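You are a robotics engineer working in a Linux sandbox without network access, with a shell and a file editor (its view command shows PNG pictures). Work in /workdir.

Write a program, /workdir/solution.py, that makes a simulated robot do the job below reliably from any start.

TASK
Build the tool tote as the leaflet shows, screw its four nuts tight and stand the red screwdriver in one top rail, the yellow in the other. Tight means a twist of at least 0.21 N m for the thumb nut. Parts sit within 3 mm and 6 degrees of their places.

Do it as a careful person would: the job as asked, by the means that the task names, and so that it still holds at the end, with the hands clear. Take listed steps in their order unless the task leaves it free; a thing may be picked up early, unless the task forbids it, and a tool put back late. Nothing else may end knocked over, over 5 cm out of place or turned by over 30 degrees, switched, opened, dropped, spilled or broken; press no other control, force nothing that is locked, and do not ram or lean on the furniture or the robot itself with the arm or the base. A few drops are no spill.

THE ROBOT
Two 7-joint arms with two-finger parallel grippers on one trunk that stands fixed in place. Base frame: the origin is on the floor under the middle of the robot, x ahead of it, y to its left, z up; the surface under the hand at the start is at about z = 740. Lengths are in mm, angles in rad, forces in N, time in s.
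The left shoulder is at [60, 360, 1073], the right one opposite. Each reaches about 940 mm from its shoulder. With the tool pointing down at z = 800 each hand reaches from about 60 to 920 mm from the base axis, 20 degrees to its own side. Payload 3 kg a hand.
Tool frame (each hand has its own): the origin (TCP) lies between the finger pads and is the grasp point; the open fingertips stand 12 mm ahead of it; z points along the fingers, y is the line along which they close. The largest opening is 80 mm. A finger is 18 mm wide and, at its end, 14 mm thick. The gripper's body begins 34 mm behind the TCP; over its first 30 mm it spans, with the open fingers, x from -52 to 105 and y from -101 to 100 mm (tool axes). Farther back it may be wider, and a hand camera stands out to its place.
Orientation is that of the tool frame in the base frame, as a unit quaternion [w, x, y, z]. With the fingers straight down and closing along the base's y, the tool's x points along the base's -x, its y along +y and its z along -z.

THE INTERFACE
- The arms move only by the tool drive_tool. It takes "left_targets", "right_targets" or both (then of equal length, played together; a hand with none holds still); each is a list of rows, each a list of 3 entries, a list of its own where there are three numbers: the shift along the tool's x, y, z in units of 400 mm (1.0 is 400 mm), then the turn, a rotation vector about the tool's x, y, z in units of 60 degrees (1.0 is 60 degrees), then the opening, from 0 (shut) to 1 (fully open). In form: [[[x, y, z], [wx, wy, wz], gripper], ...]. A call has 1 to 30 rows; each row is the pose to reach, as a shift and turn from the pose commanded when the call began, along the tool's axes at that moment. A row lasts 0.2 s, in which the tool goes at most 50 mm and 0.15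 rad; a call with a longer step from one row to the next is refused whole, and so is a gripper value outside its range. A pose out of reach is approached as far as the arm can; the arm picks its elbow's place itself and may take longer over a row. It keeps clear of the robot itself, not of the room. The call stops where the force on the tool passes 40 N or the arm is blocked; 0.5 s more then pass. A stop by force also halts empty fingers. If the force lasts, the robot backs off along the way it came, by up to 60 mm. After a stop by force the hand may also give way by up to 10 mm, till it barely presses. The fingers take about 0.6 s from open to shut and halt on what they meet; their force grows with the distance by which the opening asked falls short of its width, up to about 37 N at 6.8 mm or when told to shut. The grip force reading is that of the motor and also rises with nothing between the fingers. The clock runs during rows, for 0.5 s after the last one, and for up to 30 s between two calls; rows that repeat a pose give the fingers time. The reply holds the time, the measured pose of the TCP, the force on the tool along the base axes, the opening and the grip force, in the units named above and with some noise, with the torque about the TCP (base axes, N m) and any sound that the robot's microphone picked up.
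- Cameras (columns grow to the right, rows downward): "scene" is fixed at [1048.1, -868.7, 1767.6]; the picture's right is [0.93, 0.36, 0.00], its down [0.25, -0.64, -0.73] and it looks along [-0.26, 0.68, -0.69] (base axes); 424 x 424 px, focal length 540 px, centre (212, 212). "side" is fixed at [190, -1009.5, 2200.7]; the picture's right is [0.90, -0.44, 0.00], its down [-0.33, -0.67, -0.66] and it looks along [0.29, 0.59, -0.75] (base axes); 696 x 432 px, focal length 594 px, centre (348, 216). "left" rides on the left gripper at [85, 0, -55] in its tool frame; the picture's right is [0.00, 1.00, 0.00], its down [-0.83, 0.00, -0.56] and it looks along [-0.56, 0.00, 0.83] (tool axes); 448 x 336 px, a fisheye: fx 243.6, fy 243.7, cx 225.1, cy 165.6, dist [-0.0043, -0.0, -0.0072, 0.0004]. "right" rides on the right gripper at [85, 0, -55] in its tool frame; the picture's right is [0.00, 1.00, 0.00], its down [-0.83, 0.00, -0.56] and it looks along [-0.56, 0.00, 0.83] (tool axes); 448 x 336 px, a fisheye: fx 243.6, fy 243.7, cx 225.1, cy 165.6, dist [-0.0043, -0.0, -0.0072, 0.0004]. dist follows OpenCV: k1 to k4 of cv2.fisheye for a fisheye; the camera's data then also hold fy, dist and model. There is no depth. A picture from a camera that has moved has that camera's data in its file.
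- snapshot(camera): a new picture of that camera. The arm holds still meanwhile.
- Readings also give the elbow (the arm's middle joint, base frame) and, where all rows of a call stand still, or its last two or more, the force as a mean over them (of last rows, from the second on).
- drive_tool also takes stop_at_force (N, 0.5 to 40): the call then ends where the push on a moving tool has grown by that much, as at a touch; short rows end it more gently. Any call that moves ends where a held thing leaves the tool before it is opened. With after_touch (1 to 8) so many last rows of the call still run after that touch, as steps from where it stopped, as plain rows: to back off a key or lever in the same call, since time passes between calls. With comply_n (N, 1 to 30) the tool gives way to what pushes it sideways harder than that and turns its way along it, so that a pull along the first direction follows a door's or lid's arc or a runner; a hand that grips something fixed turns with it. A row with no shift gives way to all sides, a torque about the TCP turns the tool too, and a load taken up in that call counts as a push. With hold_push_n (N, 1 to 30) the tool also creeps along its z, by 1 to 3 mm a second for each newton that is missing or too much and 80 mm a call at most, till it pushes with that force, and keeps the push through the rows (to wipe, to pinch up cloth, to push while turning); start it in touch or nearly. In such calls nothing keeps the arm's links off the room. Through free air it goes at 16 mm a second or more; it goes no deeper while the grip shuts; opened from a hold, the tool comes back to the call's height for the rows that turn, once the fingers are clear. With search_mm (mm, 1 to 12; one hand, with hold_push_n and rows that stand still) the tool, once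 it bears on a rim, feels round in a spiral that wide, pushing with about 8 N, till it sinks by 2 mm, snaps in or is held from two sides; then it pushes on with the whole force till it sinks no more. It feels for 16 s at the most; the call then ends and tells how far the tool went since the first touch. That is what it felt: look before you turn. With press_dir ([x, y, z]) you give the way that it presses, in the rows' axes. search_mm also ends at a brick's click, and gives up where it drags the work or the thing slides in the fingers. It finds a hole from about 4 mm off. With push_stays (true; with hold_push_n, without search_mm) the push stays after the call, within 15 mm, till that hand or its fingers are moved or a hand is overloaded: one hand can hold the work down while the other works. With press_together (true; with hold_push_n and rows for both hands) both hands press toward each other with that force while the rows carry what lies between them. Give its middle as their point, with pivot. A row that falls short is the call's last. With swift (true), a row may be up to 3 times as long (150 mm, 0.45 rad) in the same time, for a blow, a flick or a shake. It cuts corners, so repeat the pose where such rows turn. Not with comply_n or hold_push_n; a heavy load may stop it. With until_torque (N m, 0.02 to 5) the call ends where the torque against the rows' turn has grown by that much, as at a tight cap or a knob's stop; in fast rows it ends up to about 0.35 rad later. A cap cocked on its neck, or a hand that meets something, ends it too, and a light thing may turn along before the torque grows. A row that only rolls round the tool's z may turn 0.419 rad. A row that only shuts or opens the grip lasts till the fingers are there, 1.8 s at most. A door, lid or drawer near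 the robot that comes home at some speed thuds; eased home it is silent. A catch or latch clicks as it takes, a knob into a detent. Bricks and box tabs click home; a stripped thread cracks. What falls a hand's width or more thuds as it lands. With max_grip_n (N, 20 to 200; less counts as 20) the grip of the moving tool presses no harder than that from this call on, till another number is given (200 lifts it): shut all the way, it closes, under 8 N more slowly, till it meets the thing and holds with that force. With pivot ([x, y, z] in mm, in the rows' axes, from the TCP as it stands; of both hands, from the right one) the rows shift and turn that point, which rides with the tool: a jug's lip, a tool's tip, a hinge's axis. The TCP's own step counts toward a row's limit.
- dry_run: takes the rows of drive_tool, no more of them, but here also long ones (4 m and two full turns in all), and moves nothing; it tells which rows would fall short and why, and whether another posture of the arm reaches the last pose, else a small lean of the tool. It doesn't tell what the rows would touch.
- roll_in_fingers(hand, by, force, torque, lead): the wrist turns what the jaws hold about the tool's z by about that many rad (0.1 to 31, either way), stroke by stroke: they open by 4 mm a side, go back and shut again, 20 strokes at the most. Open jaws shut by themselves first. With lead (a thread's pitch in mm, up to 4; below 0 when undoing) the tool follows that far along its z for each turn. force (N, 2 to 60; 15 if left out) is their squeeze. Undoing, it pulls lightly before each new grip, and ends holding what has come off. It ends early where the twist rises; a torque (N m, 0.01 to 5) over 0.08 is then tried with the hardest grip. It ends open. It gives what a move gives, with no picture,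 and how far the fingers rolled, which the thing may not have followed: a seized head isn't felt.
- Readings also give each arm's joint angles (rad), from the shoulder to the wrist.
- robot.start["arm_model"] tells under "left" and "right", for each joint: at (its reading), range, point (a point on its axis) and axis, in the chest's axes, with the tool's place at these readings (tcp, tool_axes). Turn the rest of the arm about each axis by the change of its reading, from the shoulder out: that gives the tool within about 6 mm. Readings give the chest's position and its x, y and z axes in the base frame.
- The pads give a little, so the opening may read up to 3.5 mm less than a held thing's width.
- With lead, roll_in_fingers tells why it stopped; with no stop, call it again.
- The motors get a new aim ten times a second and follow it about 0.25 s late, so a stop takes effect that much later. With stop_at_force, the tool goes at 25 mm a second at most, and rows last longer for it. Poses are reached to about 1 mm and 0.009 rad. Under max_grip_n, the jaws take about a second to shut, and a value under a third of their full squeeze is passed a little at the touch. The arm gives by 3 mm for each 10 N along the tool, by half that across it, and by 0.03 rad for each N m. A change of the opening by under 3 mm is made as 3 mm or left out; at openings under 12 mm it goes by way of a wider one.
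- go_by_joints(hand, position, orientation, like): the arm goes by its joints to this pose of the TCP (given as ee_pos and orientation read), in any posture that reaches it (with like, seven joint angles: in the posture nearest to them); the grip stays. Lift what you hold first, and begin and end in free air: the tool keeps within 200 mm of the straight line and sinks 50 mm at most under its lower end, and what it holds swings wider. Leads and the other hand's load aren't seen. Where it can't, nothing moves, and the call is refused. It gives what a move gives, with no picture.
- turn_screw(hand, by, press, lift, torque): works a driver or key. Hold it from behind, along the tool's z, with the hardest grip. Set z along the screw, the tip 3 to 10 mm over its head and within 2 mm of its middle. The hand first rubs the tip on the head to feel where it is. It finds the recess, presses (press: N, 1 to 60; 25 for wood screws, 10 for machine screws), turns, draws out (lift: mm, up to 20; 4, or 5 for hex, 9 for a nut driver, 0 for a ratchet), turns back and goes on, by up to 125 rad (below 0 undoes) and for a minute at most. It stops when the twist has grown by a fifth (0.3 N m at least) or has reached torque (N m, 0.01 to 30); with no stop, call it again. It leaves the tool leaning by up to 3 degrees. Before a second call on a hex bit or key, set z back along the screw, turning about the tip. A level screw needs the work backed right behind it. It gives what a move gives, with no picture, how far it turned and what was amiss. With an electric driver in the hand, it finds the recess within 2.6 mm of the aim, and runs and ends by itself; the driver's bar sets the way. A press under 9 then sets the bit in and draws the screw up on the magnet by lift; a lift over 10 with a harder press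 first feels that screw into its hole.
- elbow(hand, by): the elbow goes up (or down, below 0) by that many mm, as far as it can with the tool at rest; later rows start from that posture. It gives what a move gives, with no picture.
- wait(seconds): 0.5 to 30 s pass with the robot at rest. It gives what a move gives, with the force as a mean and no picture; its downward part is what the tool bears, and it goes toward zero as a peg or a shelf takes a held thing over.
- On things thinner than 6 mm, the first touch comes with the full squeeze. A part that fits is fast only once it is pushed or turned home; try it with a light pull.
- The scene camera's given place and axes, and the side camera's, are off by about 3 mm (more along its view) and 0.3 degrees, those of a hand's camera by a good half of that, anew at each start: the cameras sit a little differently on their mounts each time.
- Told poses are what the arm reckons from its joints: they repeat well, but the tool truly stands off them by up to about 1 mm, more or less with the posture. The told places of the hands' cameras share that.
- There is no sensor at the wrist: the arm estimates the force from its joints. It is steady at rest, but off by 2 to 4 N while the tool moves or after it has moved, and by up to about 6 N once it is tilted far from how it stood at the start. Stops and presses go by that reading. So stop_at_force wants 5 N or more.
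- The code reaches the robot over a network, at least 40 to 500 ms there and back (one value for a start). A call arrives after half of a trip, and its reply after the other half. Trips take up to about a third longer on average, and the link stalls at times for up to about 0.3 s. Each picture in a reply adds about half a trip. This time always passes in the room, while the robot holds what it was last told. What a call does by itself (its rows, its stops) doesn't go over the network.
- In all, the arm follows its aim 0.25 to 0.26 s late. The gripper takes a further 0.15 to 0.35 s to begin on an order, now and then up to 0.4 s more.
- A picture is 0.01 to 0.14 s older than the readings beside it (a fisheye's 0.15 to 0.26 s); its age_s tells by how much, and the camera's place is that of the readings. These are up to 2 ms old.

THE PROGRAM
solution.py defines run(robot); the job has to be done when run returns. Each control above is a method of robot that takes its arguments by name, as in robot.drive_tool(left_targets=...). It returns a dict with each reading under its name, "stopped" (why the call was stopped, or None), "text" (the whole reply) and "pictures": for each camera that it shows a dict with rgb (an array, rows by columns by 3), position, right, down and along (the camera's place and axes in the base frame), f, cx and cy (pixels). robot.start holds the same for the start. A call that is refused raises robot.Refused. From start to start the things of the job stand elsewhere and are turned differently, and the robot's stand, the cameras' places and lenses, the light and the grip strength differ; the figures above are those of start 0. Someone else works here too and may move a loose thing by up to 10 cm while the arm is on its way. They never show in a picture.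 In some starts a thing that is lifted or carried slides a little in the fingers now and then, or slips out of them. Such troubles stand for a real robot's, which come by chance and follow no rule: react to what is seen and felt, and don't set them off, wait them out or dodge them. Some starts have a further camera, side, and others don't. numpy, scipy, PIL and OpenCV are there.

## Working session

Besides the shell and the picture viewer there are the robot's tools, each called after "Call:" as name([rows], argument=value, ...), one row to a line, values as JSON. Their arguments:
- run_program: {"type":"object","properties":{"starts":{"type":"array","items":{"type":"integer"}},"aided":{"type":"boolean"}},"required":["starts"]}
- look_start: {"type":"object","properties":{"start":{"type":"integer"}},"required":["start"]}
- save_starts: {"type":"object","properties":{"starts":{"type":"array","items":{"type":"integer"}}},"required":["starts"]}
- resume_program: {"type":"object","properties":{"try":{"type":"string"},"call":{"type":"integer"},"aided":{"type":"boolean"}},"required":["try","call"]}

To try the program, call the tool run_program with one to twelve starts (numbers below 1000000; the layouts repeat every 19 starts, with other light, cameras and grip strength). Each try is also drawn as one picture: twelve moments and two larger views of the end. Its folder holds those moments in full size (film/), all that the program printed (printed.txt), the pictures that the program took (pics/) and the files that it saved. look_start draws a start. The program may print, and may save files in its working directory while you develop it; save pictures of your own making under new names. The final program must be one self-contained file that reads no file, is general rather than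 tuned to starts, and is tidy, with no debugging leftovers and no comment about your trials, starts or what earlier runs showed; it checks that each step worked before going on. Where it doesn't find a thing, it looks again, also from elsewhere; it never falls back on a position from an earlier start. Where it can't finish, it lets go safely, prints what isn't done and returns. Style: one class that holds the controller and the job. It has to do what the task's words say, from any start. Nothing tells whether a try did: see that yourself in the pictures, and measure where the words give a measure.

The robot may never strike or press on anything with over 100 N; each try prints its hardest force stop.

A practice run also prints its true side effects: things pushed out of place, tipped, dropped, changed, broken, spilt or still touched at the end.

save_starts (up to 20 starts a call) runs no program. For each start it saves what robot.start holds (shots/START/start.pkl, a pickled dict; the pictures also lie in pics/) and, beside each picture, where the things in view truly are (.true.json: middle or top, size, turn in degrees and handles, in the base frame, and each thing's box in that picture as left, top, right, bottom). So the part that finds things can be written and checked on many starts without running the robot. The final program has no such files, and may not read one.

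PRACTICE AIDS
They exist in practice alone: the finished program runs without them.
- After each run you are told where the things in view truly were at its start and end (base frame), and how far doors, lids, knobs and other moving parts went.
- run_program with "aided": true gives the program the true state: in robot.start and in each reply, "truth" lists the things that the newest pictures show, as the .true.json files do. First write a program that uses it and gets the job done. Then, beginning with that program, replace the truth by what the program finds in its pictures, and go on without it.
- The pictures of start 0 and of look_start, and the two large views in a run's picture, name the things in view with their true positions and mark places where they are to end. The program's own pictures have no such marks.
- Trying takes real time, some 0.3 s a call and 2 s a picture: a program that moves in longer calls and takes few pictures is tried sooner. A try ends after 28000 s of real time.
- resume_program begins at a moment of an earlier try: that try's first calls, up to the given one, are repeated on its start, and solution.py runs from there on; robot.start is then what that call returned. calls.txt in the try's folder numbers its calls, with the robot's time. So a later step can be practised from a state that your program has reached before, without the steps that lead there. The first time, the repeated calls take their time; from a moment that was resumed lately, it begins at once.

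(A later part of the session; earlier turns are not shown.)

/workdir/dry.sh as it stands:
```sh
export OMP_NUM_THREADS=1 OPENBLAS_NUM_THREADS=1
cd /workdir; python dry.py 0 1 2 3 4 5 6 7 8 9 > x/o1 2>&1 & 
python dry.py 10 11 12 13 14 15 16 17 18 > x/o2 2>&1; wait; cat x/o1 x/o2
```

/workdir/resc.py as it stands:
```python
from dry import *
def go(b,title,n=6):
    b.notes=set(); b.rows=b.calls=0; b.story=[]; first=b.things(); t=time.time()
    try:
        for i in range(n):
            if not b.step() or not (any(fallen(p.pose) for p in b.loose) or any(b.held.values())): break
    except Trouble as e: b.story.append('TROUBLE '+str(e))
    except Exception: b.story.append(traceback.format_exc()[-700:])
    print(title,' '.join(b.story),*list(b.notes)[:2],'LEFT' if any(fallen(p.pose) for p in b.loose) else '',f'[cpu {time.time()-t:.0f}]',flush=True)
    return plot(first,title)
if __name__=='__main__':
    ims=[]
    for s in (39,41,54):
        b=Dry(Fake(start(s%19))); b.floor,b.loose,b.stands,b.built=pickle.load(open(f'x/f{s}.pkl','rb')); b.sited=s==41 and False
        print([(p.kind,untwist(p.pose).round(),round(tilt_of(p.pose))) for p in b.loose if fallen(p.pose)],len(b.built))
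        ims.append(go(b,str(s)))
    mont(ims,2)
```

```bash
cd /workdir && cat src/60_plan.py
```

```text
    # ------------------------------------------------------------ planning

    def way_cost(self, hand, way, opening, cloud, least):
        """What it costs for the hand to pass these poses with little room; 0 if it can't."""
        if not all(T[2, 2] < -0.5 and self.reaches(hand, T) for T in way):
            return 0.0
        gap = 25.0
        for T in way:
            gap = min(gap, self.room(hand, T, opening, cloud))
            if gap < least:
                return 0.0
        return (26 - gap) / 10

    def approach(self, hand, part, grasp):
        """The poses that the hand passes to take a part."""
        T = stance(part.pose) @ grasp
        return [T, T @ pose(z=-45), self.pulled_in(hand, T @ pose(z=-110), 6), raised(T, lift(part.kind))]

    def holds(self, part, cloud, hands=HANDS, ways=None):
        """The ways to get hold of a part, those with the cheapest grasp first."""
        for (cost, grasp), hand in itertools.product(GRASPS[part.kind] if ways is None else ways, hands):
            T, opening = stance(part.pose) @ grasp, gape(part.kind, grasp)
            tight = T[2, 2] < -0.5 and fingertips(T, opening) > TABLE + 0.5 and self.reaches(hand, T) and \
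                self.way_cost(hand, self.approach(hand, part, grasp), opening, cloud, 4)
            if tight:
                yield Hold(hand, grasp, cost, tight + abs(T[1, 3] - self.shoulder[hand][1]) / 1000)

    def plan(self, part, places, entry, hold=None, ways=None, keep_off=NOTHING):
        """The cheapest move of a part, with this hold or any, to one of the (cost, pose) places from that height down."""
        cloud, best = self.cloud(part), None
        there = heap(cloud, keep_off)
        for hand, grasp, cost, cramp in [hold] if hold else self.holds(part, cloud, ways=ways):
            if best and cost + 1 > best.cost:
                break
            held, first = squared(part.kind, grasp), split(self.shoulder[hand], part.pose @ grasp)[6]
            for (extra, place), turn in itertools.product(places, turns(part.kind)):
                T = place @ turn @ held
                facing = (self.floor[:2, 3] - T[:2, 3]) @ T[:2, 0] / 300 if entry else 0.0
                total = cost + cramp + extra + 0.5 + facing
                if (best and total >= best.cost) or not self.reaches(hand, T):
                    continue
                total += abs(split(self.shoulder[hand], T)[6] - first) / 300
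                if best and total >= best.cost:
                    continue
                way = [raised(T, h) for h in (0, entry / 2, entry + HOVER)] + [T @ pose(z=-30)]
                tight = self.way_cost(hand, way, KINDS[part.kind].width + 12, there, 2.5)
                if tight and (not best or total + tight / 2 < best.cost):
                    best = SimpleNamespace(cost=total + tight / 2, part=part, hand=hand, grasp=grasp, place=place @ turn)
        return best

    def plan_seat(self, part, hold=None):
        """The cheapest move of a part into the tote."""
        places = [(0.0, self.floor @ seat) for seat in self.wanted(part.kind)]
        if part.kind == "nut" and hold and hold.grasp[2, 2] > -0.995:
            return None
        move = self.plan(part, places, KINDS[part.kind].entry, hold, UPRIGHT_ON_NUT if part.kind == "nut" else None)
        if move:
            move.seat = inv(self.floor) @ move.place
        return move

    def handy(self, part, keep_off):
        """Whether a part could be picked up with little lean if these points were in the way too."""
        limit, hands = (1, ["right"]) if part.kind == "nut" else (5, HANDS)
        ways = [way for way in GRASPS[part.kind] if way[0] < limit]
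        return any(self.holds(part, heap(self.cloud(part), keep_off), hands, ways))

    def hemmed(self, part, tote):
        """Whether the screwdrivers and the finished tote will leave the hands too little room at a part."""
        return not any(hold.cramp < 2.2 and hold.cost < 9 for hold in self.holds(part, heap(tote, self.block_at_home())))

    def block_at_home(self):
        """Points on the screwdrivers and their block, where it belongs."""
        load = self.block_load()
        back = pose() if self.block_home is None else self.block_home @ inv(load[0].pose)
        return heap(*(carry(back @ p.pose, SKINS[p.kind]) for p in load))

    def if_moved(self, parts, shift, test, part):
        """What the test would say of a part if these parts were shifted."""
        poses = [p.pose for p in parts]
        for p in parts:
            p.pose = shift @ p.pose
        answer = test(part)
        for p, T in zip(parts, poses):
            p.pose = T
        return answer

    def if_at(self, part, place, test):
        return self.if_moved([part], place @ inv(part.pose), test, part)

    def plan_aside(self, part, keep_off, good, hold=None):
        """The cheapest move of a part to a free spot that passes the test, away from these points."""
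        if not (hold or any(self.holds(part, self.cloud(part)))):
            return None
        tree = cKDTree(np.unique(np.r_[self.cloud(part), keep_off][:, :2].round(), axis=0))
        spots = np.stack(np.meshgrid(np.arange(540, 880, 12), np.arange(self.right_edge, 460, 12), [0]), -1).reshape(-1, 3)
        spots = spots[tree.query(spots[:, :2], distance_upper_bound=30)[0] > 26]
        places = []
        for yaw in range(0, min(KINDS[part.kind].turn, 180) or 1, 30):
            rims = spots[:, None] + carry(pose(yaw=yaw), footprint(part.kind))
            gaps = tree.query(rims[..., :2], distance_upper_bound=80)[0].min(1).clip(0, 80)
            inside = ((rims[..., :2] > (NEAR_EDGE + 10, self.right_edge + 10)) & (rims[..., :1] < LEAFLET_FOOT - 20)).all((1, 2))
            for (x, y, _), gap in zip(spots[inside & (gaps > 14)], gaps[inside & (gaps > 14)]):
                T = pose(x, y, TABLE, yaw)
                cost = max((38 - gap) / 10, (gap - 38) / 60) + apart(T, part.pose) / 600 + max(0, y + 150) / 200
                places += [(cost, T @ pose(yaw=half)) for half in range(0, KINDS[part.kind].turn or 1, 180)]
        places = (p for p in sorted(places, key=lambda p: p[0])[:900] if self.if_at(part, p[1], good))
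        for _ in range(8):
            move = self.plan(part, list(itertools.islice(places, 8)), 0, hold, keep_off=keep_off)
            if move:
                return move
        return None

    def plan_hand_over(self, giver, good):
        """Where the part in one hand is to be held, and how the other one takes it so that the test is passed."""
        part, taker, cloud = self.held[giver], OTHER[giver], self.cloud()
        given = inv(part.grasp)
        for turn, grasp in itertools.islice(takings(part.kind, given), 40):
            taken = turn @ grasp
            down, across = given[:3, 2] + taken[:3, 2], SIDE[giver] * (taken[:3, 2] - given[:3, 2])
            level = np.eye(4)
            down = down if np.linalg.norm(down) > 0.1 else given[:3, 0]
            level[:3, :3] = Rotation.align_vectors([(0, 1, 0), -UP], [unit(across), unit(down)])[0].as_matrix()
            level = level @ pose(*-given[:3, 3])
            for z, y, x, pitch in itertools.product((930, 980, 1030), (0, -90, 90), (600, 550), (0, -30, 30, -60, 60)):
                place = twist([x, y, z, 0, pitch, 0]) @ level
                ways = [(giver, place @ given), (giver, place @ given @ pose(z=-60)),
                        (taker, place @ taken), (taker, place @ taken @ pose(z=-110))]
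                if all(self.reaches(hand, T, 20) and self.room(hand, T, 80, cloud) > 20 for hand, T in ways):
                    twin = SimpleNamespace(kind=part.kind, pose=place @ turn)
                    if good(twin, Hold(taker, grasp, 0, 0)):
                        return SimpleNamespace(place=place, turn=turn, grasp=grasp)
                    break
        return None

    def plan_slide(self, part, ways, shifts, good):
        """The first of these slides over the table after which the part lies free and passes the test."""
        cloud, points = self.cloud(part), carry(part.pose, SKINS[part.kind])[:, :2]
        racks = [p for p in self.stands if p.kind == "rack" and part.kind in BOARDS and not fallen(part.pose)]
        tree = cKDTree(np.unique(heap(self.cloud(part, *racks), self.block_at_home())[:, :2].round(), axis=0))
        points = np.unique((points / 6).round(), axis=0) * 6
        starts = sorted(itertools.islice(self.holds(part, cloud, ways=ways), 60), key=lambda hold: hold.cost + hold.cramp)[:12]
        flat = levelled(part.kind, part.pose) if fallen(part.pose) else part.pose
        flat = raised(flat, (TABLE - carry(flat, SKINS[part.kind])[:, 2].min()) * fallen(part.pose))
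        for shift in shifts if starts else ():
            route = np.linspace((0, 0), shift, 9)
            overlap = (tree.query(points + route[:, None], distance_upper_bound=6)[0] < 6).sum(1)
            if overlap[-1] or overlap.max() > overlap[0] or (points + shift < (NEAR_EDGE, self.right_edge)).any():
                continue
            for hand, grasp, _, _ in starts:
                way = [pose(*step) @ stance(part.pose) @ grasp for step in route[:0:-2]]
                if self.way_cost(hand, way, gape(part.kind, grasp), cloud, 4):
                    if self.if_at(part, pose(*shift) @ flat, good):
                        return SimpleNamespace(part=part, hand=hand, grasp=grasp, shift=pose(*shift))
                    break
        return None

    def plan_fingertip_slide(self, part, good):
        shifts = sorted(itertools.product(range(-150, 151, 25), repeat=2), key=lambda s: np.hypot(*s))[1:]
        return self.plan_slide(part, on_top(part), shifts, good)

    def in_reach(self, part, *but):
        """Whether a hand could get at a part, were the other small parts and these things not there."""
        return any(hold.cramp < 2.2 for hold in self.holds(part, self.cloud(*self.small(), *but), ways=touches(part)))

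    def block_load(self):
        """The screwdrivers' block and the screwdrivers in it."""
        return [p for p in self.stands + self.loose if p.kind in ("block",) + DRIVERS]

    def small(self, *but):
        return [p for p in self.loose if p.kind in SMALL and not any(p is b for b in but)]

    def plan_pull(self, shift):
        """A pull of the screwdrivers' block along its length by the screwdriver that goes ahead, small parts apart."""
        block, *drivers = load = self.block_load()
        driver = max(drivers, key=lambda p: p.pose[:2, 3] @ shift)
        route = [pose(*shift * share) for share in (0.25, 0.5, 0.75, 1.0)]
        swept = np.concatenate([carry(T @ block.pose, footprint("block")) for T in route])
        around = self.cloud(*load, *self.small())
        on_table = (swept[:, :2] > (NEAR_EDGE, self.right_edge - 20)).all()
        if on_table and cKDTree(around[:, :2]).query(swept[:, :2])[0].min() > 8:
            for hand, grasp, _, _ in self.holds(driver, self.cloud(driver)):
                if self.way_cost(hand, [T @ driver.pose @ grasp for T in route], gape("red", grasp), self.cloud(*load), 4):
                    return SimpleNamespace(part=driver, hand=hand, grasp=grasp, shift=route[-1], swept=swept)
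        return None

    def site_cost(self, T):
        """How badly the floor at T suits: the right hand turns all nuts, the left one brings all boards."""
        def lack(hand, kind, height):
            spots = [(T @ seat)[:3, 3] + (0, 0, height) for seat in KINDS[kind].seats]
            return max(0.0, 15 - min(posture(self.shoulder[hand], tool(p)).stretch for p in spots))

        points = carry(T, FLOOR_RIM)
        tall = [carry(p.pose, (x, 0, 0)) for p in self.loose if p.kind in DRIVERS + ("handle",)
                for x in ((-60, 0, 60) if p.kind == "handle" else (0,))]
        crowded = max([0.0] + [135 - np.linalg.norm((points - p)[:, :2], axis=1).min() for p in tall])
        return lack("right", "nut", 15) + lack("left", "short", 62) / 3 + lack("left", "long", 62) / 3 + \
            max(0.0, NEAR_EDGE - points[:, 0].min()) + crowded / 10

    def shut_out(self, part):
        """A test of whether the floor and its posts, at some pose, would keep the hands from a part."""
        posts = merged([(SHAPES[k], seat) for k in ("floor", "post") for seat in KINDS[k].seats])
        points, cloud = skin(posts, 10), self.cloud(*self.small(), *self.block_load(), *self.built)
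        holds = list(itertools.islice(self.holds(part, cloud, ways=touches(part)), 30))
        return lambda T: not any(self.way_cost(hand, self.approach(hand, part, grasp), gape(part.kind, grasp),
                                               heap(carry(T, points)), 10) for hand, grasp, _, _ in holds)

    def routes(self, stuck):
        """Ways to drag the floor to a good site, as lists of its poses, the best first. The stuck parts can't be moved yet."""
        fixed = cKDTree(np.concatenate([carry(p.pose, SKINS[p.kind]) for p in self.stands])[:, :2])
        small = [(carry(p.pose, footprint(p.kind)), any(p is s for s in stuck),
                  (1 + (p.kind == "rail")) * (1 if self.handy(p, NOTHING) else 2)) for p in self.small()]
        start = np.r_[self.floor[:2, 3], yaw_of(self.floor)]
        slack = min(20.0, fixed.query(carry(self.floor, FLOOR_RIM)[:, :2])[0].min() - 1)
        sites = []
        for x, y, yaw in itertools.product((612, 630, 650, 670), range(-150, 70, 20), range(0, 180, 10)):
            T = pose(x, y, TABLE, yaw)
            gap = fixed.query(carry(T, FLOOR_RIM)[:, :2])[0].min()
            if gap > 20:
                margin = np.mean([self.site_cost(T @ pose(yaw=a)) for a in (-4, 4)])
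                sites.append((margin + max(0, 50 - gap) / 20 + apart(T, SITE) / 100, T))
        tests = [self.shut_out(p) for p in stuck]
        sites = [(cost + 6 * sum(test(T) for test in tests), T) for cost, T in sorted(sites, key=lambda s: s[0])[:60]]
        found = []
        for (cost, T), half in itertools.product(sorted(sites, key=lambda s: s[0])[:30], (0, 180)):
            end = np.r_[T[:2, 3], start[2] + wrap(yaw_of(T) + half - start[2])]
            for shares in BENDS if abs(end[2] - start[2]) < 125 else ():
                via = start + (end - start) * shares
                steps = np.r_[np.linspace(start, via, 6)[1:], np.linspace(via, end, 6)[1:]]
                route = [pose(x, y, TABLE, yaw) for x, y, yaw in steps]
                rims = np.array([carry(P, FLOOR_RIM)[:, :2] for P in route])
                if fixed.query(rims)[0].min() > slack and rims[..., 0].min() > NEAR_EDGE - 40:
                    blocked = sum(intrusion(route, points) / 2 if fast else effort * (intrusion(route, points) > 0)
                                  for points, fast, effort in small)
                    found.append((cost + blocked + abs(end[2] - start[2]) / 60 + np.std(shares), route))
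        return [route for _, route in sorted(found, key=lambda f: f[0])]

    def plan_drag(self, stuck=()):
        """A route for the floor, and the post, hand and grasp to drag it by: if it can be, the post that leads."""
        cloud = heap(*(carry(p.pose, SKINS[p.kind]) for p in self.loose if p.kind in DRIVERS + BOARDS))
        for route in self.routes(stuck)[:40]:
            ways = [(cost + strain([self.floor] + route, post.seat) / 15, post, grasp) for post in self.built
                    if post.kind == "post" for cost, grasp in GRASPS["post"] if cost < 7]
            for (_, post, grasp), hand in itertools.product(sorted(ways, key=lambda way: way[0]), HANDS[::-1]):
                way = [self.floor @ post.seat @ grasp @ pose(z=-110)] + [T @ post.seat @ grasp for T in [self.floor] + route]
                yaws = [split(self.shoulder[hand], T)[6] for T in way]
                if np.abs(np.diff(yaws)).max() < 90 and self.way_cost(hand, way, 52, cloud, 10):
                    return SimpleNamespace(route=route, post=post, hand=hand, grasp=grasp, wary=bool(stuck))
        return None
```

```bash
cd /workdir && cat src/65_handle.py src/80_job.py
```

```text
    # ------------------------------------------------------------ handling

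    def come_to(self, hand, part, grasp):
        """Come near a part along the tool's axis, looking at it twice."""
        self.opening[hand] = gape(part.kind, grasp)
        first = stance(part.pose) @ grasp @ pose(z=-110)
        if part.kind == "handle" and not fallen(part.pose):     # seen edge-on, it is too like the ribs of the rack
            first = min((first @ pose(y=y) for y in (35, -35)), key=lambda T: apart(T, pose(*self.shoulder[hand])))
        self.travel(hand, self.pulled_in(hand, first, 6), rest=2)
        self.sight(hand, part, 4)
        self.move(hand, self.pulled_in(hand, stance(part.pose) @ grasp @ pose(z=-45), 2), step=25, rest=2)
        self.sight(hand, part, 1.5)

    def take_hold(self, hand, part, grasp):
        name, thick = KINDS[part.kind].name, span(part.kind, grasp)
        self.come_to(hand, part, grasp)
        goal = stance(part.pose) @ grasp
        thin = fingertips(goal, self.opening[hand]) < TABLE + 2.2       # then the table is felt for, to get a hold at all
        self.move(hand, goal @ pose(z=-28), step=25)
        if self.feel(hand, raised(goal, -4 * thin), 8 - 3 * thin):
            if apart3(self.tcp(hand), goal) > 4.5:
                raise Trouble(f"the fingers met something on the way to a {name}")
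            self.move(hand, raised(self.aim[hand], self.over(hand, self.aim[hand]) + (1.8 if thin else 2.8)), rest=1)
        if self.grip(hand, 0) > thick + 2.5 and fallen(part.pose) and not self.held[OTHER[hand]]:
            self.move(hand, raised(self.aim[hand], 8), step=4, rest=3)  # once it is free, it turns straight between the pads
            goal = raised(goal, 8)
        if not thick - 4.5 < self.width(hand) < thick + 2.5:
            self.missed.append(part)
            raise Trouble(f"the fingers did not close on a {name}")
        miss = untwist(inv(self.tcp(hand)) @ goal)
        part.grasp, part.span = twist(miss * BETWEEN_PADS) @ inv(squared(part.kind, grasp)), thick

    def pick(self, move):
        hand, part = move.hand, move.part
        self.take_hold(hand, part, move.grasp)
        self.held[hand], part.origin = part, stance(part.pose)
        self.loose = [p for p in self.loose if p is not part]
        self.move(hand, self.pulled_in(hand, raised(self.aim[hand], lift(part.kind)), 1), step=10)

    def let_go(self, hand):
        """Open a little, and draw back along the tool's axis."""
        self.held[hand] = None
        self.grip(hand, min(80.0, self.width(hand) + 12))
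        self.move(hand, self.aim[hand] @ pose(z=-45), step=15, rest=2)

    def set_down(self, hand, place):
        part = self.held[hand]
        self.travel(hand, raised(place, 40) @ inv(part.grasp), rest=2)
        if self.sight_held([self.look(hand)], 3):
            self.move(hand, raised(place, 10) @ inv(part.grasp), step=15)
        self.feel(hand, raised(place, -4) @ inv(part.grasp), 6)
        part.pose = place
        self.loose.append(part)
        self.let_go(hand)
        self.sight(hand, part, 2)

    def hand_over(self, giver, plan):
        """Hold a part out, and take it with the other hand."""
        part, taker = self.held[giver], OTHER[giver]
        self.travel(giver, plan.place @ inv(part.grasp), rest=2)
        self.sight_held([self.look(giver)], 3)
        taken = SimpleNamespace(kind=part.kind, pose=self.tcp(giver) @ part.grasp @ plan.turn, origin=part.origin)
        self.take_hold(taker, taken, plan.grasp)
        self.held[taker] = taken
        self.let_go(giver)
        self.move(giver, self.aim[giver] @ pose(z=-50))
        self.travel(giver, self.home(giver))
        self.sight_held([self.look(taker)], 3)

    def put_aside(self, parts, keep_off, good=None):
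        """Take the first of the parts that can be taken to a free spot. Tells whether there was one."""
        for part in parts:
            move = self.plan_aside(part, keep_off, good or (lambda p: self.handy(p, keep_off)))
            if move:
                self.pick(move)
                self.set_down(move.hand, move.place)
                return True
        return False

    def line_up(self, hand, seat, height, spread):
        """Bring the held part to this height over the seat. Gives the tool's pose for the seat itself."""
        part = self.held[hand]
        for _ in range(5):
            own = self.look(hand)
            seen = self.tote_in(own, spread)
            if part.kind != "rail" or np.linalg.norm(carry(seen, seat[:3, 3]) - carry(self.floor, seat[:3, 3])) > 3:
                self.floor = seen
            if not self.sight_held([own] + self.side_views(hand, 2), spread):
                raise Trouble(f"a {KINDS[part.kind].name} has moved in the fingers")
            goal = upright(self.floor @ seat) @ inv(part.grasp)
            points = carry(part.grasp, ends(part.kind))
            miss = carry(raised(goal, height), points) - carry(self.tcp(hand), points)
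            across, down = np.linalg.norm(miss[:, :2], axis=1).max(), -miss[:, 2].mean()
            log("miss", round(across, 2), round(down, 1))
            if across > 2 and down > 2:
                self.move(hand, raised(goal, height + down), step=10, turn=3)
            if across > 0.5 or abs(down) > 2:
                self.settle(hand, raised(goal, height), points)
            if across < 1.5 and abs(down) < 2:
                break
            spread = 1
        return goal

    def bring_over(self, move, seat):
        """Hold a part well above its seat, with the other hand looking on where its own camera can't tell."""
        hand, part = move.hand, move.part
        if not self.held[hand]:
            if part.kind == "rail":                         # in the hand it hides its rods, so they are looked at first
                self.opening[hand] = 80.0
                self.floor = self.tote_in(self.look_from(hand, raised(self.floor @ seat, 30) @ move.grasp), 3)
            self.pick(move)
        self.travel(hand, raised(self.floor @ seat, KINDS[part.kind].entry + HOVER) @ inv(part.grasp), rest=2)
        spot = self.lookout(OTHER[hand]) if part.kind in BOARDS + DRIVERS else None
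        if spot is not None:
            self.opening[OTHER[hand]] = 80.0
            self.travel(OTHER[hand], spot, rest=2)

    def over(self, hand, goal):
        return self.tcp(hand)[2, 3] - goal[2, 3]

    def lower(self, hand, goal):
        """Lower the held part toward its seat. Gives how far over it the part stays."""
        part = self.held[hand]
        entry = KINDS[part.kind].entry
        if part.kind in ("long", "rail") and self.over(hand, goal) > entry:
            if self.feel(hand, raised(goal, entry - 9), 7) and self.over(hand, goal) > entry - 5:
                return entry
            self.sight_held([self.look(hand)] + self.side_views(hand, 2), 3)
            slope = np.ptp(carry(self.tcp(hand) @ part.grasp, ends(part.kind))[:, 2])
            log("slope", round(slope, 1))
            if slope > 5:                                   # its far end has caught, which the arm can't feel
                return entry
        self.feel(hand, raised(goal, -4), 7)
        if 2.3 < self.over(hand, goal) < 12:
            log("height0", part.kind, round(self.over(hand, goal), 1))
            self.feel(hand, raised(goal, -4), 7)
        return self.over(hand, goal)

    def put_in(self, move):
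        """Take a part, lower it into its seat and see that it sits there."""
        hand, part, info = move.hand, move.part, KINDS[move.part.kind]
        self.bring_over(move, move.seat)
        height = info.entry
        for attempt, (dx, dy, yaw) in enumerate(DITHER):
            goal = self.line_up(hand, move.seat @ pose(dx, dy, 0, yaw), height + 5, 1 if attempt else 3)
            height = self.lower(hand, goal)
            log("height", part.kind, attempt, round(height, 1))
            if height < (12 if part.kind == "rail" else 2.3):       # a rail that is on its rods drops the rest
                break
            self.move(hand, raised(self.aim[hand], height + 5 - self.over(hand, goal)), step=5, rest=2)
        else:
            raise Trouble(f"a {info.name} does not go into its place")
        self.let_go(hand)
        own, placed = self.look(hand), [(SHAPES[part.kind], self.floor @ move.seat)]
        self.floor = self.tote_in(own, 1.5, placed)
        if not self.find_in_seat([own] + self.side_views(hand, 2, placed), part.kind, move.seat, [self.hand_at(hand)]):
            raise Trouble(f"a {info.name} is not seen in its place")

    def slide_board(self, board, good):
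        """Draw a long board along its slot, so that the hand can take it beside the handle board."""
        shifts = [side * length * board.pose[:2, 0] for length in (60, 70, 50) for side in (1, -1)]
        move = self.plan_slide(board, AT_BOARD_END, shifts, good)
        if move:
            self.take_hold(move.hand, board, move.grasp)
            self.move(move.hand, raised(move.shift @ stance(board.pose) @ move.grasp, 0.5), step=8, stop_at_force=15)
            board.pose = upright(self.tcp(move.hand) @ board.grasp)
            self.let_go(move.hand)
        return bool(move)

    def slide(self, part, good):
        """Draw a part over the table with the fingertips on its top, to where the fingers can get around it."""
        move = self.plan_fingertip_slide(part, good)
        if not move:
            return False
        hand = move.hand
        self.come_to(hand, part, move.grasp)
        self.move(hand, raised(stance(part.pose) @ move.grasp, 6), step=20)
        self.feel(hand, raised(stance(part.pose) @ move.grasp, -6), 5)
        start = self.aim[hand]
        path = between(self.shoulder[hand], start, move.shift @ start, 10)
        self.drive(hand, [start] * 8 + path, hold_push_n=8, press_dir=(-start[2, :3]).tolist())
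        part.pose = pose(*(self.tcp(hand) - start)[:2, 3]) @ part.pose
        self.move(hand, raised(self.aim[hand], 10), step=10)
        self.move(hand, self.aim[hand] @ pose(z=-60), rest=2)
        if fallen(part.pose):
            raise Trouble(f"a {KINDS[part.kind].name} that had fallen was drawn into the open")
        self.sight(hand, part, 8)
        return True

    def pull_block(self, move, keep_off):
        """Pull the screwdrivers' block, unless a part has to be taken out of its way first."""
        tree = cKDTree(move.swept[:, :2])
        blocking = [p for p in self.small() if tree.query(carry(p.pose, footprint(p.kind))[:, :2])[0].min() < 8]
        if blocking:
            return self.put_aside(blocking, np.r_[keep_off, move.swept])
        hand, driver, block = move.hand, move.part, self.block_load()[0]
        self.block_home = block.pose if self.block_home is None else self.block_home
        self.take_hold(hand, driver, move.grasp)
        start = self.aim[hand]
        self.move(hand, move.shift @ start, step=8, stop_at_force=12)
        for part in self.block_load():
            part.pose = pose(*(self.aim[hand] - start)[:2, 3]) @ part.pose
        self.let_go(hand)
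        if apart(block.pose, self.block_home) < 20:
            self.block_home = None
        return True

    def shift_block(self, part, keep_off, good):
        """Pull the screwdrivers' block aside if only that lets a hand move the part."""
        def movable(p):
            loose, self.loose = self.loose, [q for q in self.loose if q is p or q.kind not in SMALL]
            move = self.in_reach(p) and (self.plan_aside(p, keep_off, lambda q: self.handy(q, keep_off))
                                         or p.kind == "rail" and self.plan_fingertip_slide(p, good))
            self.loose = loose
            return move

        load = self.block_load()
        if len(load) < 3 or sum(p is part for p in self.pulled_for) > 1 or movable(part):
            return False
        for length, side in itertools.product((40, 70, 100, 130, 160), (1, -1)):
            shift = load[0].pose[:2, 0] * side * length
            move = self.plan_pull(shift)
            if move and self.if_moved(load, pose(*shift), movable, part) and self.pull_block(move, keep_off):
                self.pulled_for += [part] if self.block_home is not None else []
                return True
        return False

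    def return_block(self, keep_off):
        """Pull the screwdrivers' block back to where it stood."""
        block = self.block_load()[0]
        along = block.pose[:2, 0]
        move = self.plan_pull(along * (along @ (self.block_home - block.pose)[:2, 3]))
        if not (move and self.pull_block(move, keep_off)):
            raise Trouble("the screwdrivers' block can't be put back")

    def clear_around(self, part, keep_off, ways=None):
        """Take away one of the small parts that keep the hand from this one."""
        others = self.small(part)
        for hold in itertools.islice(self.holds(part, self.cloud(part, *others), ways=ways or touches(part)), 12):
            way = self.approach(hold.hand, part, hold.grasp)

            def clear(p):
                return self.way_cost(hold.hand, way, gape(part.kind, hold.grasp), heap(carry(p.pose, SKINS[p.kind])), 4)

            if self.put_aside([p for p in others if not clear(p)], keep_off, lambda p: clear(p) and self.handy(p, keep_off)):
                return True
        return False

    def kept_free(self, route):
        """Points that parts must not be put near: the floor's route, the tote at its end, the block's way back."""
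        return heap(carry(route[-1], FINISHED), self.block_at_home(), *(carry(T, FLOOR_RIM * 1.15) for T in route))

    def make_room(self, parts, keep_off, good):
        """Do one thing that brings one of the parts nearer to passing the test. Tells whether there was one."""
        return any(p.kind == "long" and self.slide_board(p, good) for p in parts) or \
            any(p.kind == "rail" and self.slide(p, good) for p in parts) or \
            any(self.in_reach(p) and self.clear_around(p, keep_off) for p in parts) or \
            any(p.kind in SMALL and self.shift_block(p, keep_off, good) for p in parts) or \
            any(not self.in_reach(p) and self.clear_around(p, keep_off) for p in parts)

    def misplaced(self, part, route):
        """Whether a part lies on the floor's route, or would be out of reach once the tote stands at its end."""
        return len(route) > 1 and intrusion(route, carry(part.pose, SKINS[part.kind])) > 0 or \
            self.hemmed(part, carry(route[-1], FINISHED))

    def clear_way(self, parts, route):
        """Do one thing toward getting these parts out of the way. Tells whether there was one."""
        keep_off, parts = self.kept_free(route), sorted(parts, key=lambda p: p.kind != "rail")
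        return self.put_aside(parts, keep_off, lambda p: self.handy(p, keep_off) and not self.misplaced(p, route)) or \
            self.make_room([p for p in parts if not self.handy(p, NOTHING)], keep_off,
                           lambda p: self.handy(p, NOTHING) or not self.misplaced(p, route))

    def drag_floor(self, drag):
        """Drag the floor by one of its posts."""
        hand, post = drag.hand, SimpleNamespace(kind="post", pose=self.floor @ drag.post.seat)
        self.built = [p for p in self.built if p is not drag.post]
        try:
            self.take_hold(hand, post, drag.grasp)
        finally:
            self.built.append(drag.post)
        stops = [self.aim[hand]] + [T @ drag.post.seat @ drag.grasp for T in drag.route]
        self.drive(hand, [T for A, B in zip(stops, stops[1:]) for T in between(self.shoulder[hand], A, B, 12, 4)])
        self.floor = drag.route[-1]
        self.let_go(hand)
        self.look_at_tote(hand)
        if any(intrusion(drag.route + [self.floor], carry(p.pose, SKINS[p.kind])) > 20 for p in self.small()):
            raise Trouble("the floor may have pushed a part along")

    def look_at_tote(self, hand):
        spot = self.floor[:3, 3] + (-30, 0, 250)
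        self.floor = self.tote_in(self.look_from(hand, tool(spot, self.bearing(hand, spot) / 2)), 9)

    # ------------------------------------------------------------ the steps of the leaflet

    def bring_floor(self):
        """Do the next thing that leads to the floor lying where both hands can work on it, with room around.

        Tells whether there was anything to do.
        """
        if self.drag is None and self.site_cost(self.floor) > (8 if self.drags < 3 else 25):
            self.drag = self.plan_drag()
            if not self.drag and self.site_cost(self.floor) > 25:
                raise Trouble("the floor can't be brought within reach")
        route = self.drag.route if self.drag else [self.floor]
        parts = [p for p in self.small() if self.misplaced(p, route)]
        if self.clear_way(parts, route):
            return True
        shut = [] if self.drag or self.drags > 3 else [test for test in map(self.shut_out, parts) if test(self.floor)]
        freeing = shut and self.plan_drag(parts)
        if freeing and not all(test(freeing.route[-1]) for test in shut):
            self.drag = freeing
        elif parts and self.drag and not self.drag.wary:
            self.drag = self.plan_drag(parts) or self.drag
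            self.drag.wary = True
        elif self.block_home is not None:
            self.return_block(self.kept_free(route))
        elif self.drag:
            drag, self.drag, self.drags, self.pulled_for = self.drag, None, self.drags + 1, []
            self.drag_floor(drag)
        else:
            self.sited = not self.wanted("post")
            return False
        return True

    def go_on_with(self, hand):
        """Take the part in a hand to a free spot, or else to its seat; by way of the other hand if it is held the wrong way."""
        part, keep_off = self.held[hand], self.kept_free([self.floor])
        part.pose = self.tcp(hand) @ part.grasp

        def onward(part, hold):
            aside = part.kind in SMALL and (self.plan_aside(part, keep_off, lambda p: self.handy(p, keep_off), hold)
                                            or self.plan_aside(part, NOTHING, lambda p: True, hold))
            return aside or part.kind == self.due() and self.plan_seat(part, hold)

        move = onward(part, Hold(hand, inv(part.grasp), 0, 0))
        if move and hasattr(move, "seat"):
            (self.set_nut if part.kind == "nut" else self.put_in)(move)
        elif move:
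            self.set_down(hand, move.place)
        else:
            plan = self.plan_hand_over(hand, onward)
            if not plan:
                raise Trouble(f"a {KINDS[part.kind].name} is held the wrong way")
            self.hand_over(hand, plan)

    def rescue(self, part):
        """Take up a part that has fallen over, or make room for that. Tells whether anything could be done."""
        keep_off, ways = self.kept_free([self.floor]), GRASPS[part.kind] + SIDE_GRASPS[part.kind]

        def holds(turn, ways):
            found = self.holds(part, self.cloud(part), ways=turned(turn, ways))
            found = sorted(found, key=lambda hold: hold.cost + hold.cramp - (hold.hand == "left"))
            return [hold._replace(grasp=inv(turn) @ hold.grasp) for hold in found]

        def direct(turn):
            if part.kind in SMALL:
                moves = [self.if_at(part, part.pose @ turn, lambda p: self.plan_aside(p, keep_off, lambda q: self.handy(q, keep_off)))]
            else:
                moves = (self.plan_seat(part, hold) for hold in holds(turn, GRASPS[part.kind])[:30])
            return next((move for move in moves if move and move.cost < 16), None)

        def passed_on(turn):
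            return next((hold for hold in holds(turn, ways)[:30] if any(takings(part.kind, hold.grasp))), None)

        def free(p):
            return any(hold.cramp < 1.8 for turn in guises(p) for hold in self.holds(p, self.cloud(p), ways=turned(turn, ways)))

        for test, turn in itertools.product((direct, passed_on), guises(part)):
            hold = test(turn)
            if hold:
                self.pick(SimpleNamespace(part=part, hand=hold.hand, grasp=turn @ hold.grasp))
                part.grasp = part.grasp @ squared(part.kind, turn @ hold.grasp) @ inv(squared(part.kind, hold.grasp))
                return True
        return any(self.clear_around(part, keep_off, turned(turn, ways)) for turn in guises(part)) or self.slide(part, free)

    def step(self):
        """Do the next thing that is due. Tells whether there was one."""
        for hand in filter(self.held.get, HANDS):
            self.go_on_with(hand)
            return True
        for nut in self.built:
            if not nut.fast:
                self.come_to_nut(nut)
                return True
        if any(fallen(part.pose) and self.rescue(part) for part in self.loose):
            return True
        kind = self.due()
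        if not kind:
            return False
        parts = [p for p in self.loose if p.kind == kind]
        move = min(filter(None, map(self.plan_seat, parts)), default=None,
                   key=lambda m: m.cost + apart(m.part.pose, SITE) / 200)
        keep_off = self.kept_free([self.floor])
        easy_post = kind == "post" and move and move.cost < 4
        if len(self.built) > 1 and not self.sited and not easy_post and self.bring_floor():
            return True
        if kind in DRIVERS and self.block_home is not None:
            self.return_block(keep_off)
        elif move:
            (self.set_nut if kind == "nut" else self.put_in)(move)
        elif not (kind in SMALL and self.put_aside(parts, keep_off, self.plan_seat)
                  or self.make_room(parts, keep_off, self.plan_seat)):
            raise Trouble(f"a {KINDS[kind].name} can't be brought to its place")
        return True

    def take_stock(self):
        """Get the hands clear and find out anew where everything is."""
        suspect = self.aim.get(self.busy)
        if all(self.held.values()):
            self.let_go(self.busy)
        for hand in HANDS:
            self.back_off(hand)
        for hand in sorted(HANDS, key=lambda h: h == self.busy) if self.busy else ():
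            self.go_home(hand)
        self.drag, self.sited = None, self.sited and len(self.wanted("short")) < 2
        self.survey(suspect)

    def leave(self):
        """Put back what is still in a hand, and take the hands away."""
        for hand, part in self.held.items():
            try:
                if part:
                    T = raised(part.origin, 30) @ inv(part.grasp)
                    self.travel(hand, T if self.reaches(hand, T) and T[2, 2] < -0.5 else self.home(hand))
                    self.feel(hand, raised(self.aim[hand], TABLE - self.aim[hand][2, 3]), 6)
                    self.let_go(hand)
                self.back_off(hand)
                self.go_home(hand)
            except (Trouble, self.robot.Refused) as trouble:
                print(f"While leaving: {trouble}.")

    def build(self):
        """Do the job. After any trouble, take stock and go on from there, as long as the work advances."""
        troubles, idle, lost = 0, 0, True
        while troubles < 8 and idle < 25:
            before = sum(p.fast for p in self.built)
            try:
                if lost:
                    self.take_stock()
                lost = False
                checkpoint(self)
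                if not self.step():
                    break
            except (Trouble, ValueError, self.robot.Refused) as trouble:
                print(f"Taking stock again: {trouble}.")
                log("TROUBLE", trouble, ">".join(f.name for f in traceback.extract_tb(trouble.__traceback__)))
                troubles, lost = troubles + 1, True
            troubles, idle = (0, 0) if sum(p.fast for p in self.built) > before else (troubles, idle + 1)
        self.leave()
        self.built = [p for p in self.built if p.fast]
        undone = [f"{len(self.wanted(kind))} x {info.name}" for kind, info in KINDS.items() if self.wanted(kind)]
        print("Not done: " + ", ".join(undone) + "." if undone else "The tote is built.")


def run(robot):
    ToteBuilder(robot).build()
```

```bash
cd /workdir && (time ./dry.sh) 2>&1 | cut -c1-260; cat rs2.py
```

```text
0 poR poL poR/5 poL/10 slide-raR25 raR>/5$5 slide-ra00 PULL-40 slide-raR79 raR> PULL-40 nuR>/30$11 PULL80 DRAG(650,10,110|4) .. raR raR/5$5 nuR [123] nuR [123] nuR [102] nuR>/10$5 nuR [54] reR <10> yeR <35> [937s cpu 36]
1 poR poR poL raR>/15$7 nuR> DRAG(612,-30,90|0) poL/35$9 nuR>/30$12 .. raR raR nuR [123] nuR [123] nuR [72] nuR>/5$4 nuR [84] reR/30$8 <0> yeR/40$9 <30> [823s cpu 29]
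2 poR poL raR>$4 poR> DRAG(630,-30,90|0) poR poR .. raR raR/10$8 nuR [120] nuR [120] nuR>/25$8 nuR [69] nuR>/15$4 nuR [84] reR/5 <15> yeR/10 <15> [812s cpu 21]
3 poR poR slide-raR25 raR> DRAG(630,-30,-90|0) poR poR/25$7 .. raR raR nuR [120] nuR [120] nuR [84] nuR [69] reR/10 <15> yeR/10 <0> [743s cpu 14]
4 poR poR raR> raR> PULL-40 nuR>/35$13 PULL40 DRAG(630,-30,-90|0) poR poR .. raR raR nuR [120] nuR [120] nuR [84] nuR [69] reR <15> yeR/10 <0> [835s cpu 32]
5 poR poL nuR> nuR> slide-raR25 raR>/5$6 slide-raR25 raR>$4 DRAG(630,10,100|0) poR poR .. raR raR nuR [63] nuR [123] nuR>/10$5 nuR [90] nuR>/10$4 nuR [123] reR/10 <5> yeR/20$5 <25> [913s cpu 39]
6 poL poR poR raR> raR> nuR> nuR> DRAG(612,-10,90|0) poR .. raR raR nuR [81] nuR [123] nuR [123] nuR [72] reR/5 <15> yeR/30$7 <30> [839s cpu 29]
7 poR poR raR> DRAG(612,-90,-90|0) poR poR/15$5 .. raR raR nuR [123] nuR [120] nuR>/10 nuR [87] nuR>/10 nuR [66] reR <15> yeR <15> [766s cpu 16]
8 poR poR poR/5 poR>/30$10 nuR> nuR> DRAG(630,10,100|0) poR/15$7 shL <5> shL <5> loL <5> loL <5> diL <5> diL <5> haL/5 <20> raR raR/5 nuR [123] nuR [90] nuR [123] nuR [63] reR/35$9 <5> yeR/40$9 <40> [771s cpu 19]
9 poL poR raR> nuR> PULL-100 nuR>/35$13 PULL100 DRAG(612,10,90|1) poR poR .. raR raR$6 nuR [123] nuR [123] nuR [81] nuL>/20$7 nuR [72] reR <15> yeR <15> [890s cpu 33]
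10 poR poR/10 raR> raR> nuR> DRAG(612,-10,90|0) poR poR shL <0> shL <0> loL <15> loL <15> diL <0> diL <0> haL/6$7 <30> raR raR nuR [123] nuR [81] nuR [123] nuL>/20$7 nuR [72] reR <15> yeR/10 <15> [835s cpu 30]
11 poR poR raR>/5$7 nuR>/20$8 DRAG(630,-30,90|0) poR poR .. raR raR nuR [120] nuR [120] nuR [84] nuR [69] reR <15> yeR/15 <15> [744s cpu 15]
12 poR poR/5 raR> DRAG(650,10,110|0) poR poR/15$5 .. raR raR nuR [123] nuR [123] nuR [102] nuR>/15$6 nuR [54] reR/20$5 <5> yeR/20$5 <35> [768s cpu 20]
13 poR poR DRAG(612,10,90|0) poR poR/20$6 .. raR raR nuR [123] nuR [123] nuR [81] nuR [72] reR/25$7 <0> yeR/20$5 <15> [700s cpu 16]
14 poL poR poR raR> DRAG(630,-30,90|0) poR PULL-70 nuR>/35$12 PULL70 .. raR raR nuR [84] nuR [120] nuR [120] nuR>/10$5 nuR [69] reR <15> yeR <15> [849s cpu 19]
15 poR poR poR DRAG(612,10,-90|0) poR/15$6 shL <0> shL <0> loL <15> loL <15> diL <0> diL <0> haL/5 <30> raR raR nuR [123] nuR [123] nuR [81] nuR [72] reR/25$6 <30> yeR/30$8 <0> [685s cpu 12]
16 poR poR raR> nuR>/40$14 DRAG(630,-10,90|0) poR poR .. raR raR$4 nuR [84] nuR [123] nuR [123] nuR [72] reR/25$7 <0> yeR/30$7 <30> [783s cpu 19]
17 poR poR raR> nuR> DRAG(650,-50,-100|0) poR poR/10$4 .. raR raR nuR [120] nuR [123] nuR [78] nuR [78] reR/10 <5> yeR/10 <25> [747s cpu 20]
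18 poR poR raR> poR> nuR> nuR> poR> DRAG(612,10,90|0) poR poR shL <0> shL <0> loL <15> loL <15> diL <0> diL <0> haL/2 <30> raR raR nuR [123] nuR [123] nuR [81] nuR>/20$7 nuR [72] reR <15> yeR <15> [855s cpu 19]

real	4m30.651s
user	7m18.097s
sys	0m0.181s
# dry rescue on the recorded fallen poses
import os; os.environ['OMP_NUM_THREADS']=os.environ['OPENBLAS_NUM_THREADS']='1'
import off
realfit=off.fit
from resc import *
from mkset import *
E=pickle.load(open('x/set.pkl','rb')); ims=[]
for i in map(int,sys.argv[1:]):
    e=E[i]; rec=[r for r in pickle.load(open(f'x/ev/{i}.pkl','rb')) if r[0]=='fit_fallen' and r[2]<5.5]
    if not rec: continue
    T=max(rec,key=lambda r:r[4])[-1]; kind=e['kind']
    c=ck(e['run'],e['s'],e['ck']); b=Dry(Fake(start(e['s']%19))); b.__dict__.update(c.__dict__); b.held={h:None for h in HANDS}; b.aim={h:b.home(h) for h in HANDS}
    b.notes=set(); b.rows=b.calls=0; b.story=[]; b.floor=upright(b.floor)
    m=min(filter(None,map(b.plan_seat,[p for p in b.loose if p.kind==kind])),default=None,key=lambda m:m.cost+apart(m.part.pose,SITE)/200)
    p=m.part if m else min([p for p in b.loose if p.kind==kind],key=lambda p:apart(p.pose,T)); p.pose=alike(kind,T)[0]
    ims.append(go(b,f'{i} {kind} t{tilt_of(p.pose):.0f} lean{np.degrees(np.arcsin(abs(p.pose[2,1]))):.0f}',4))
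```

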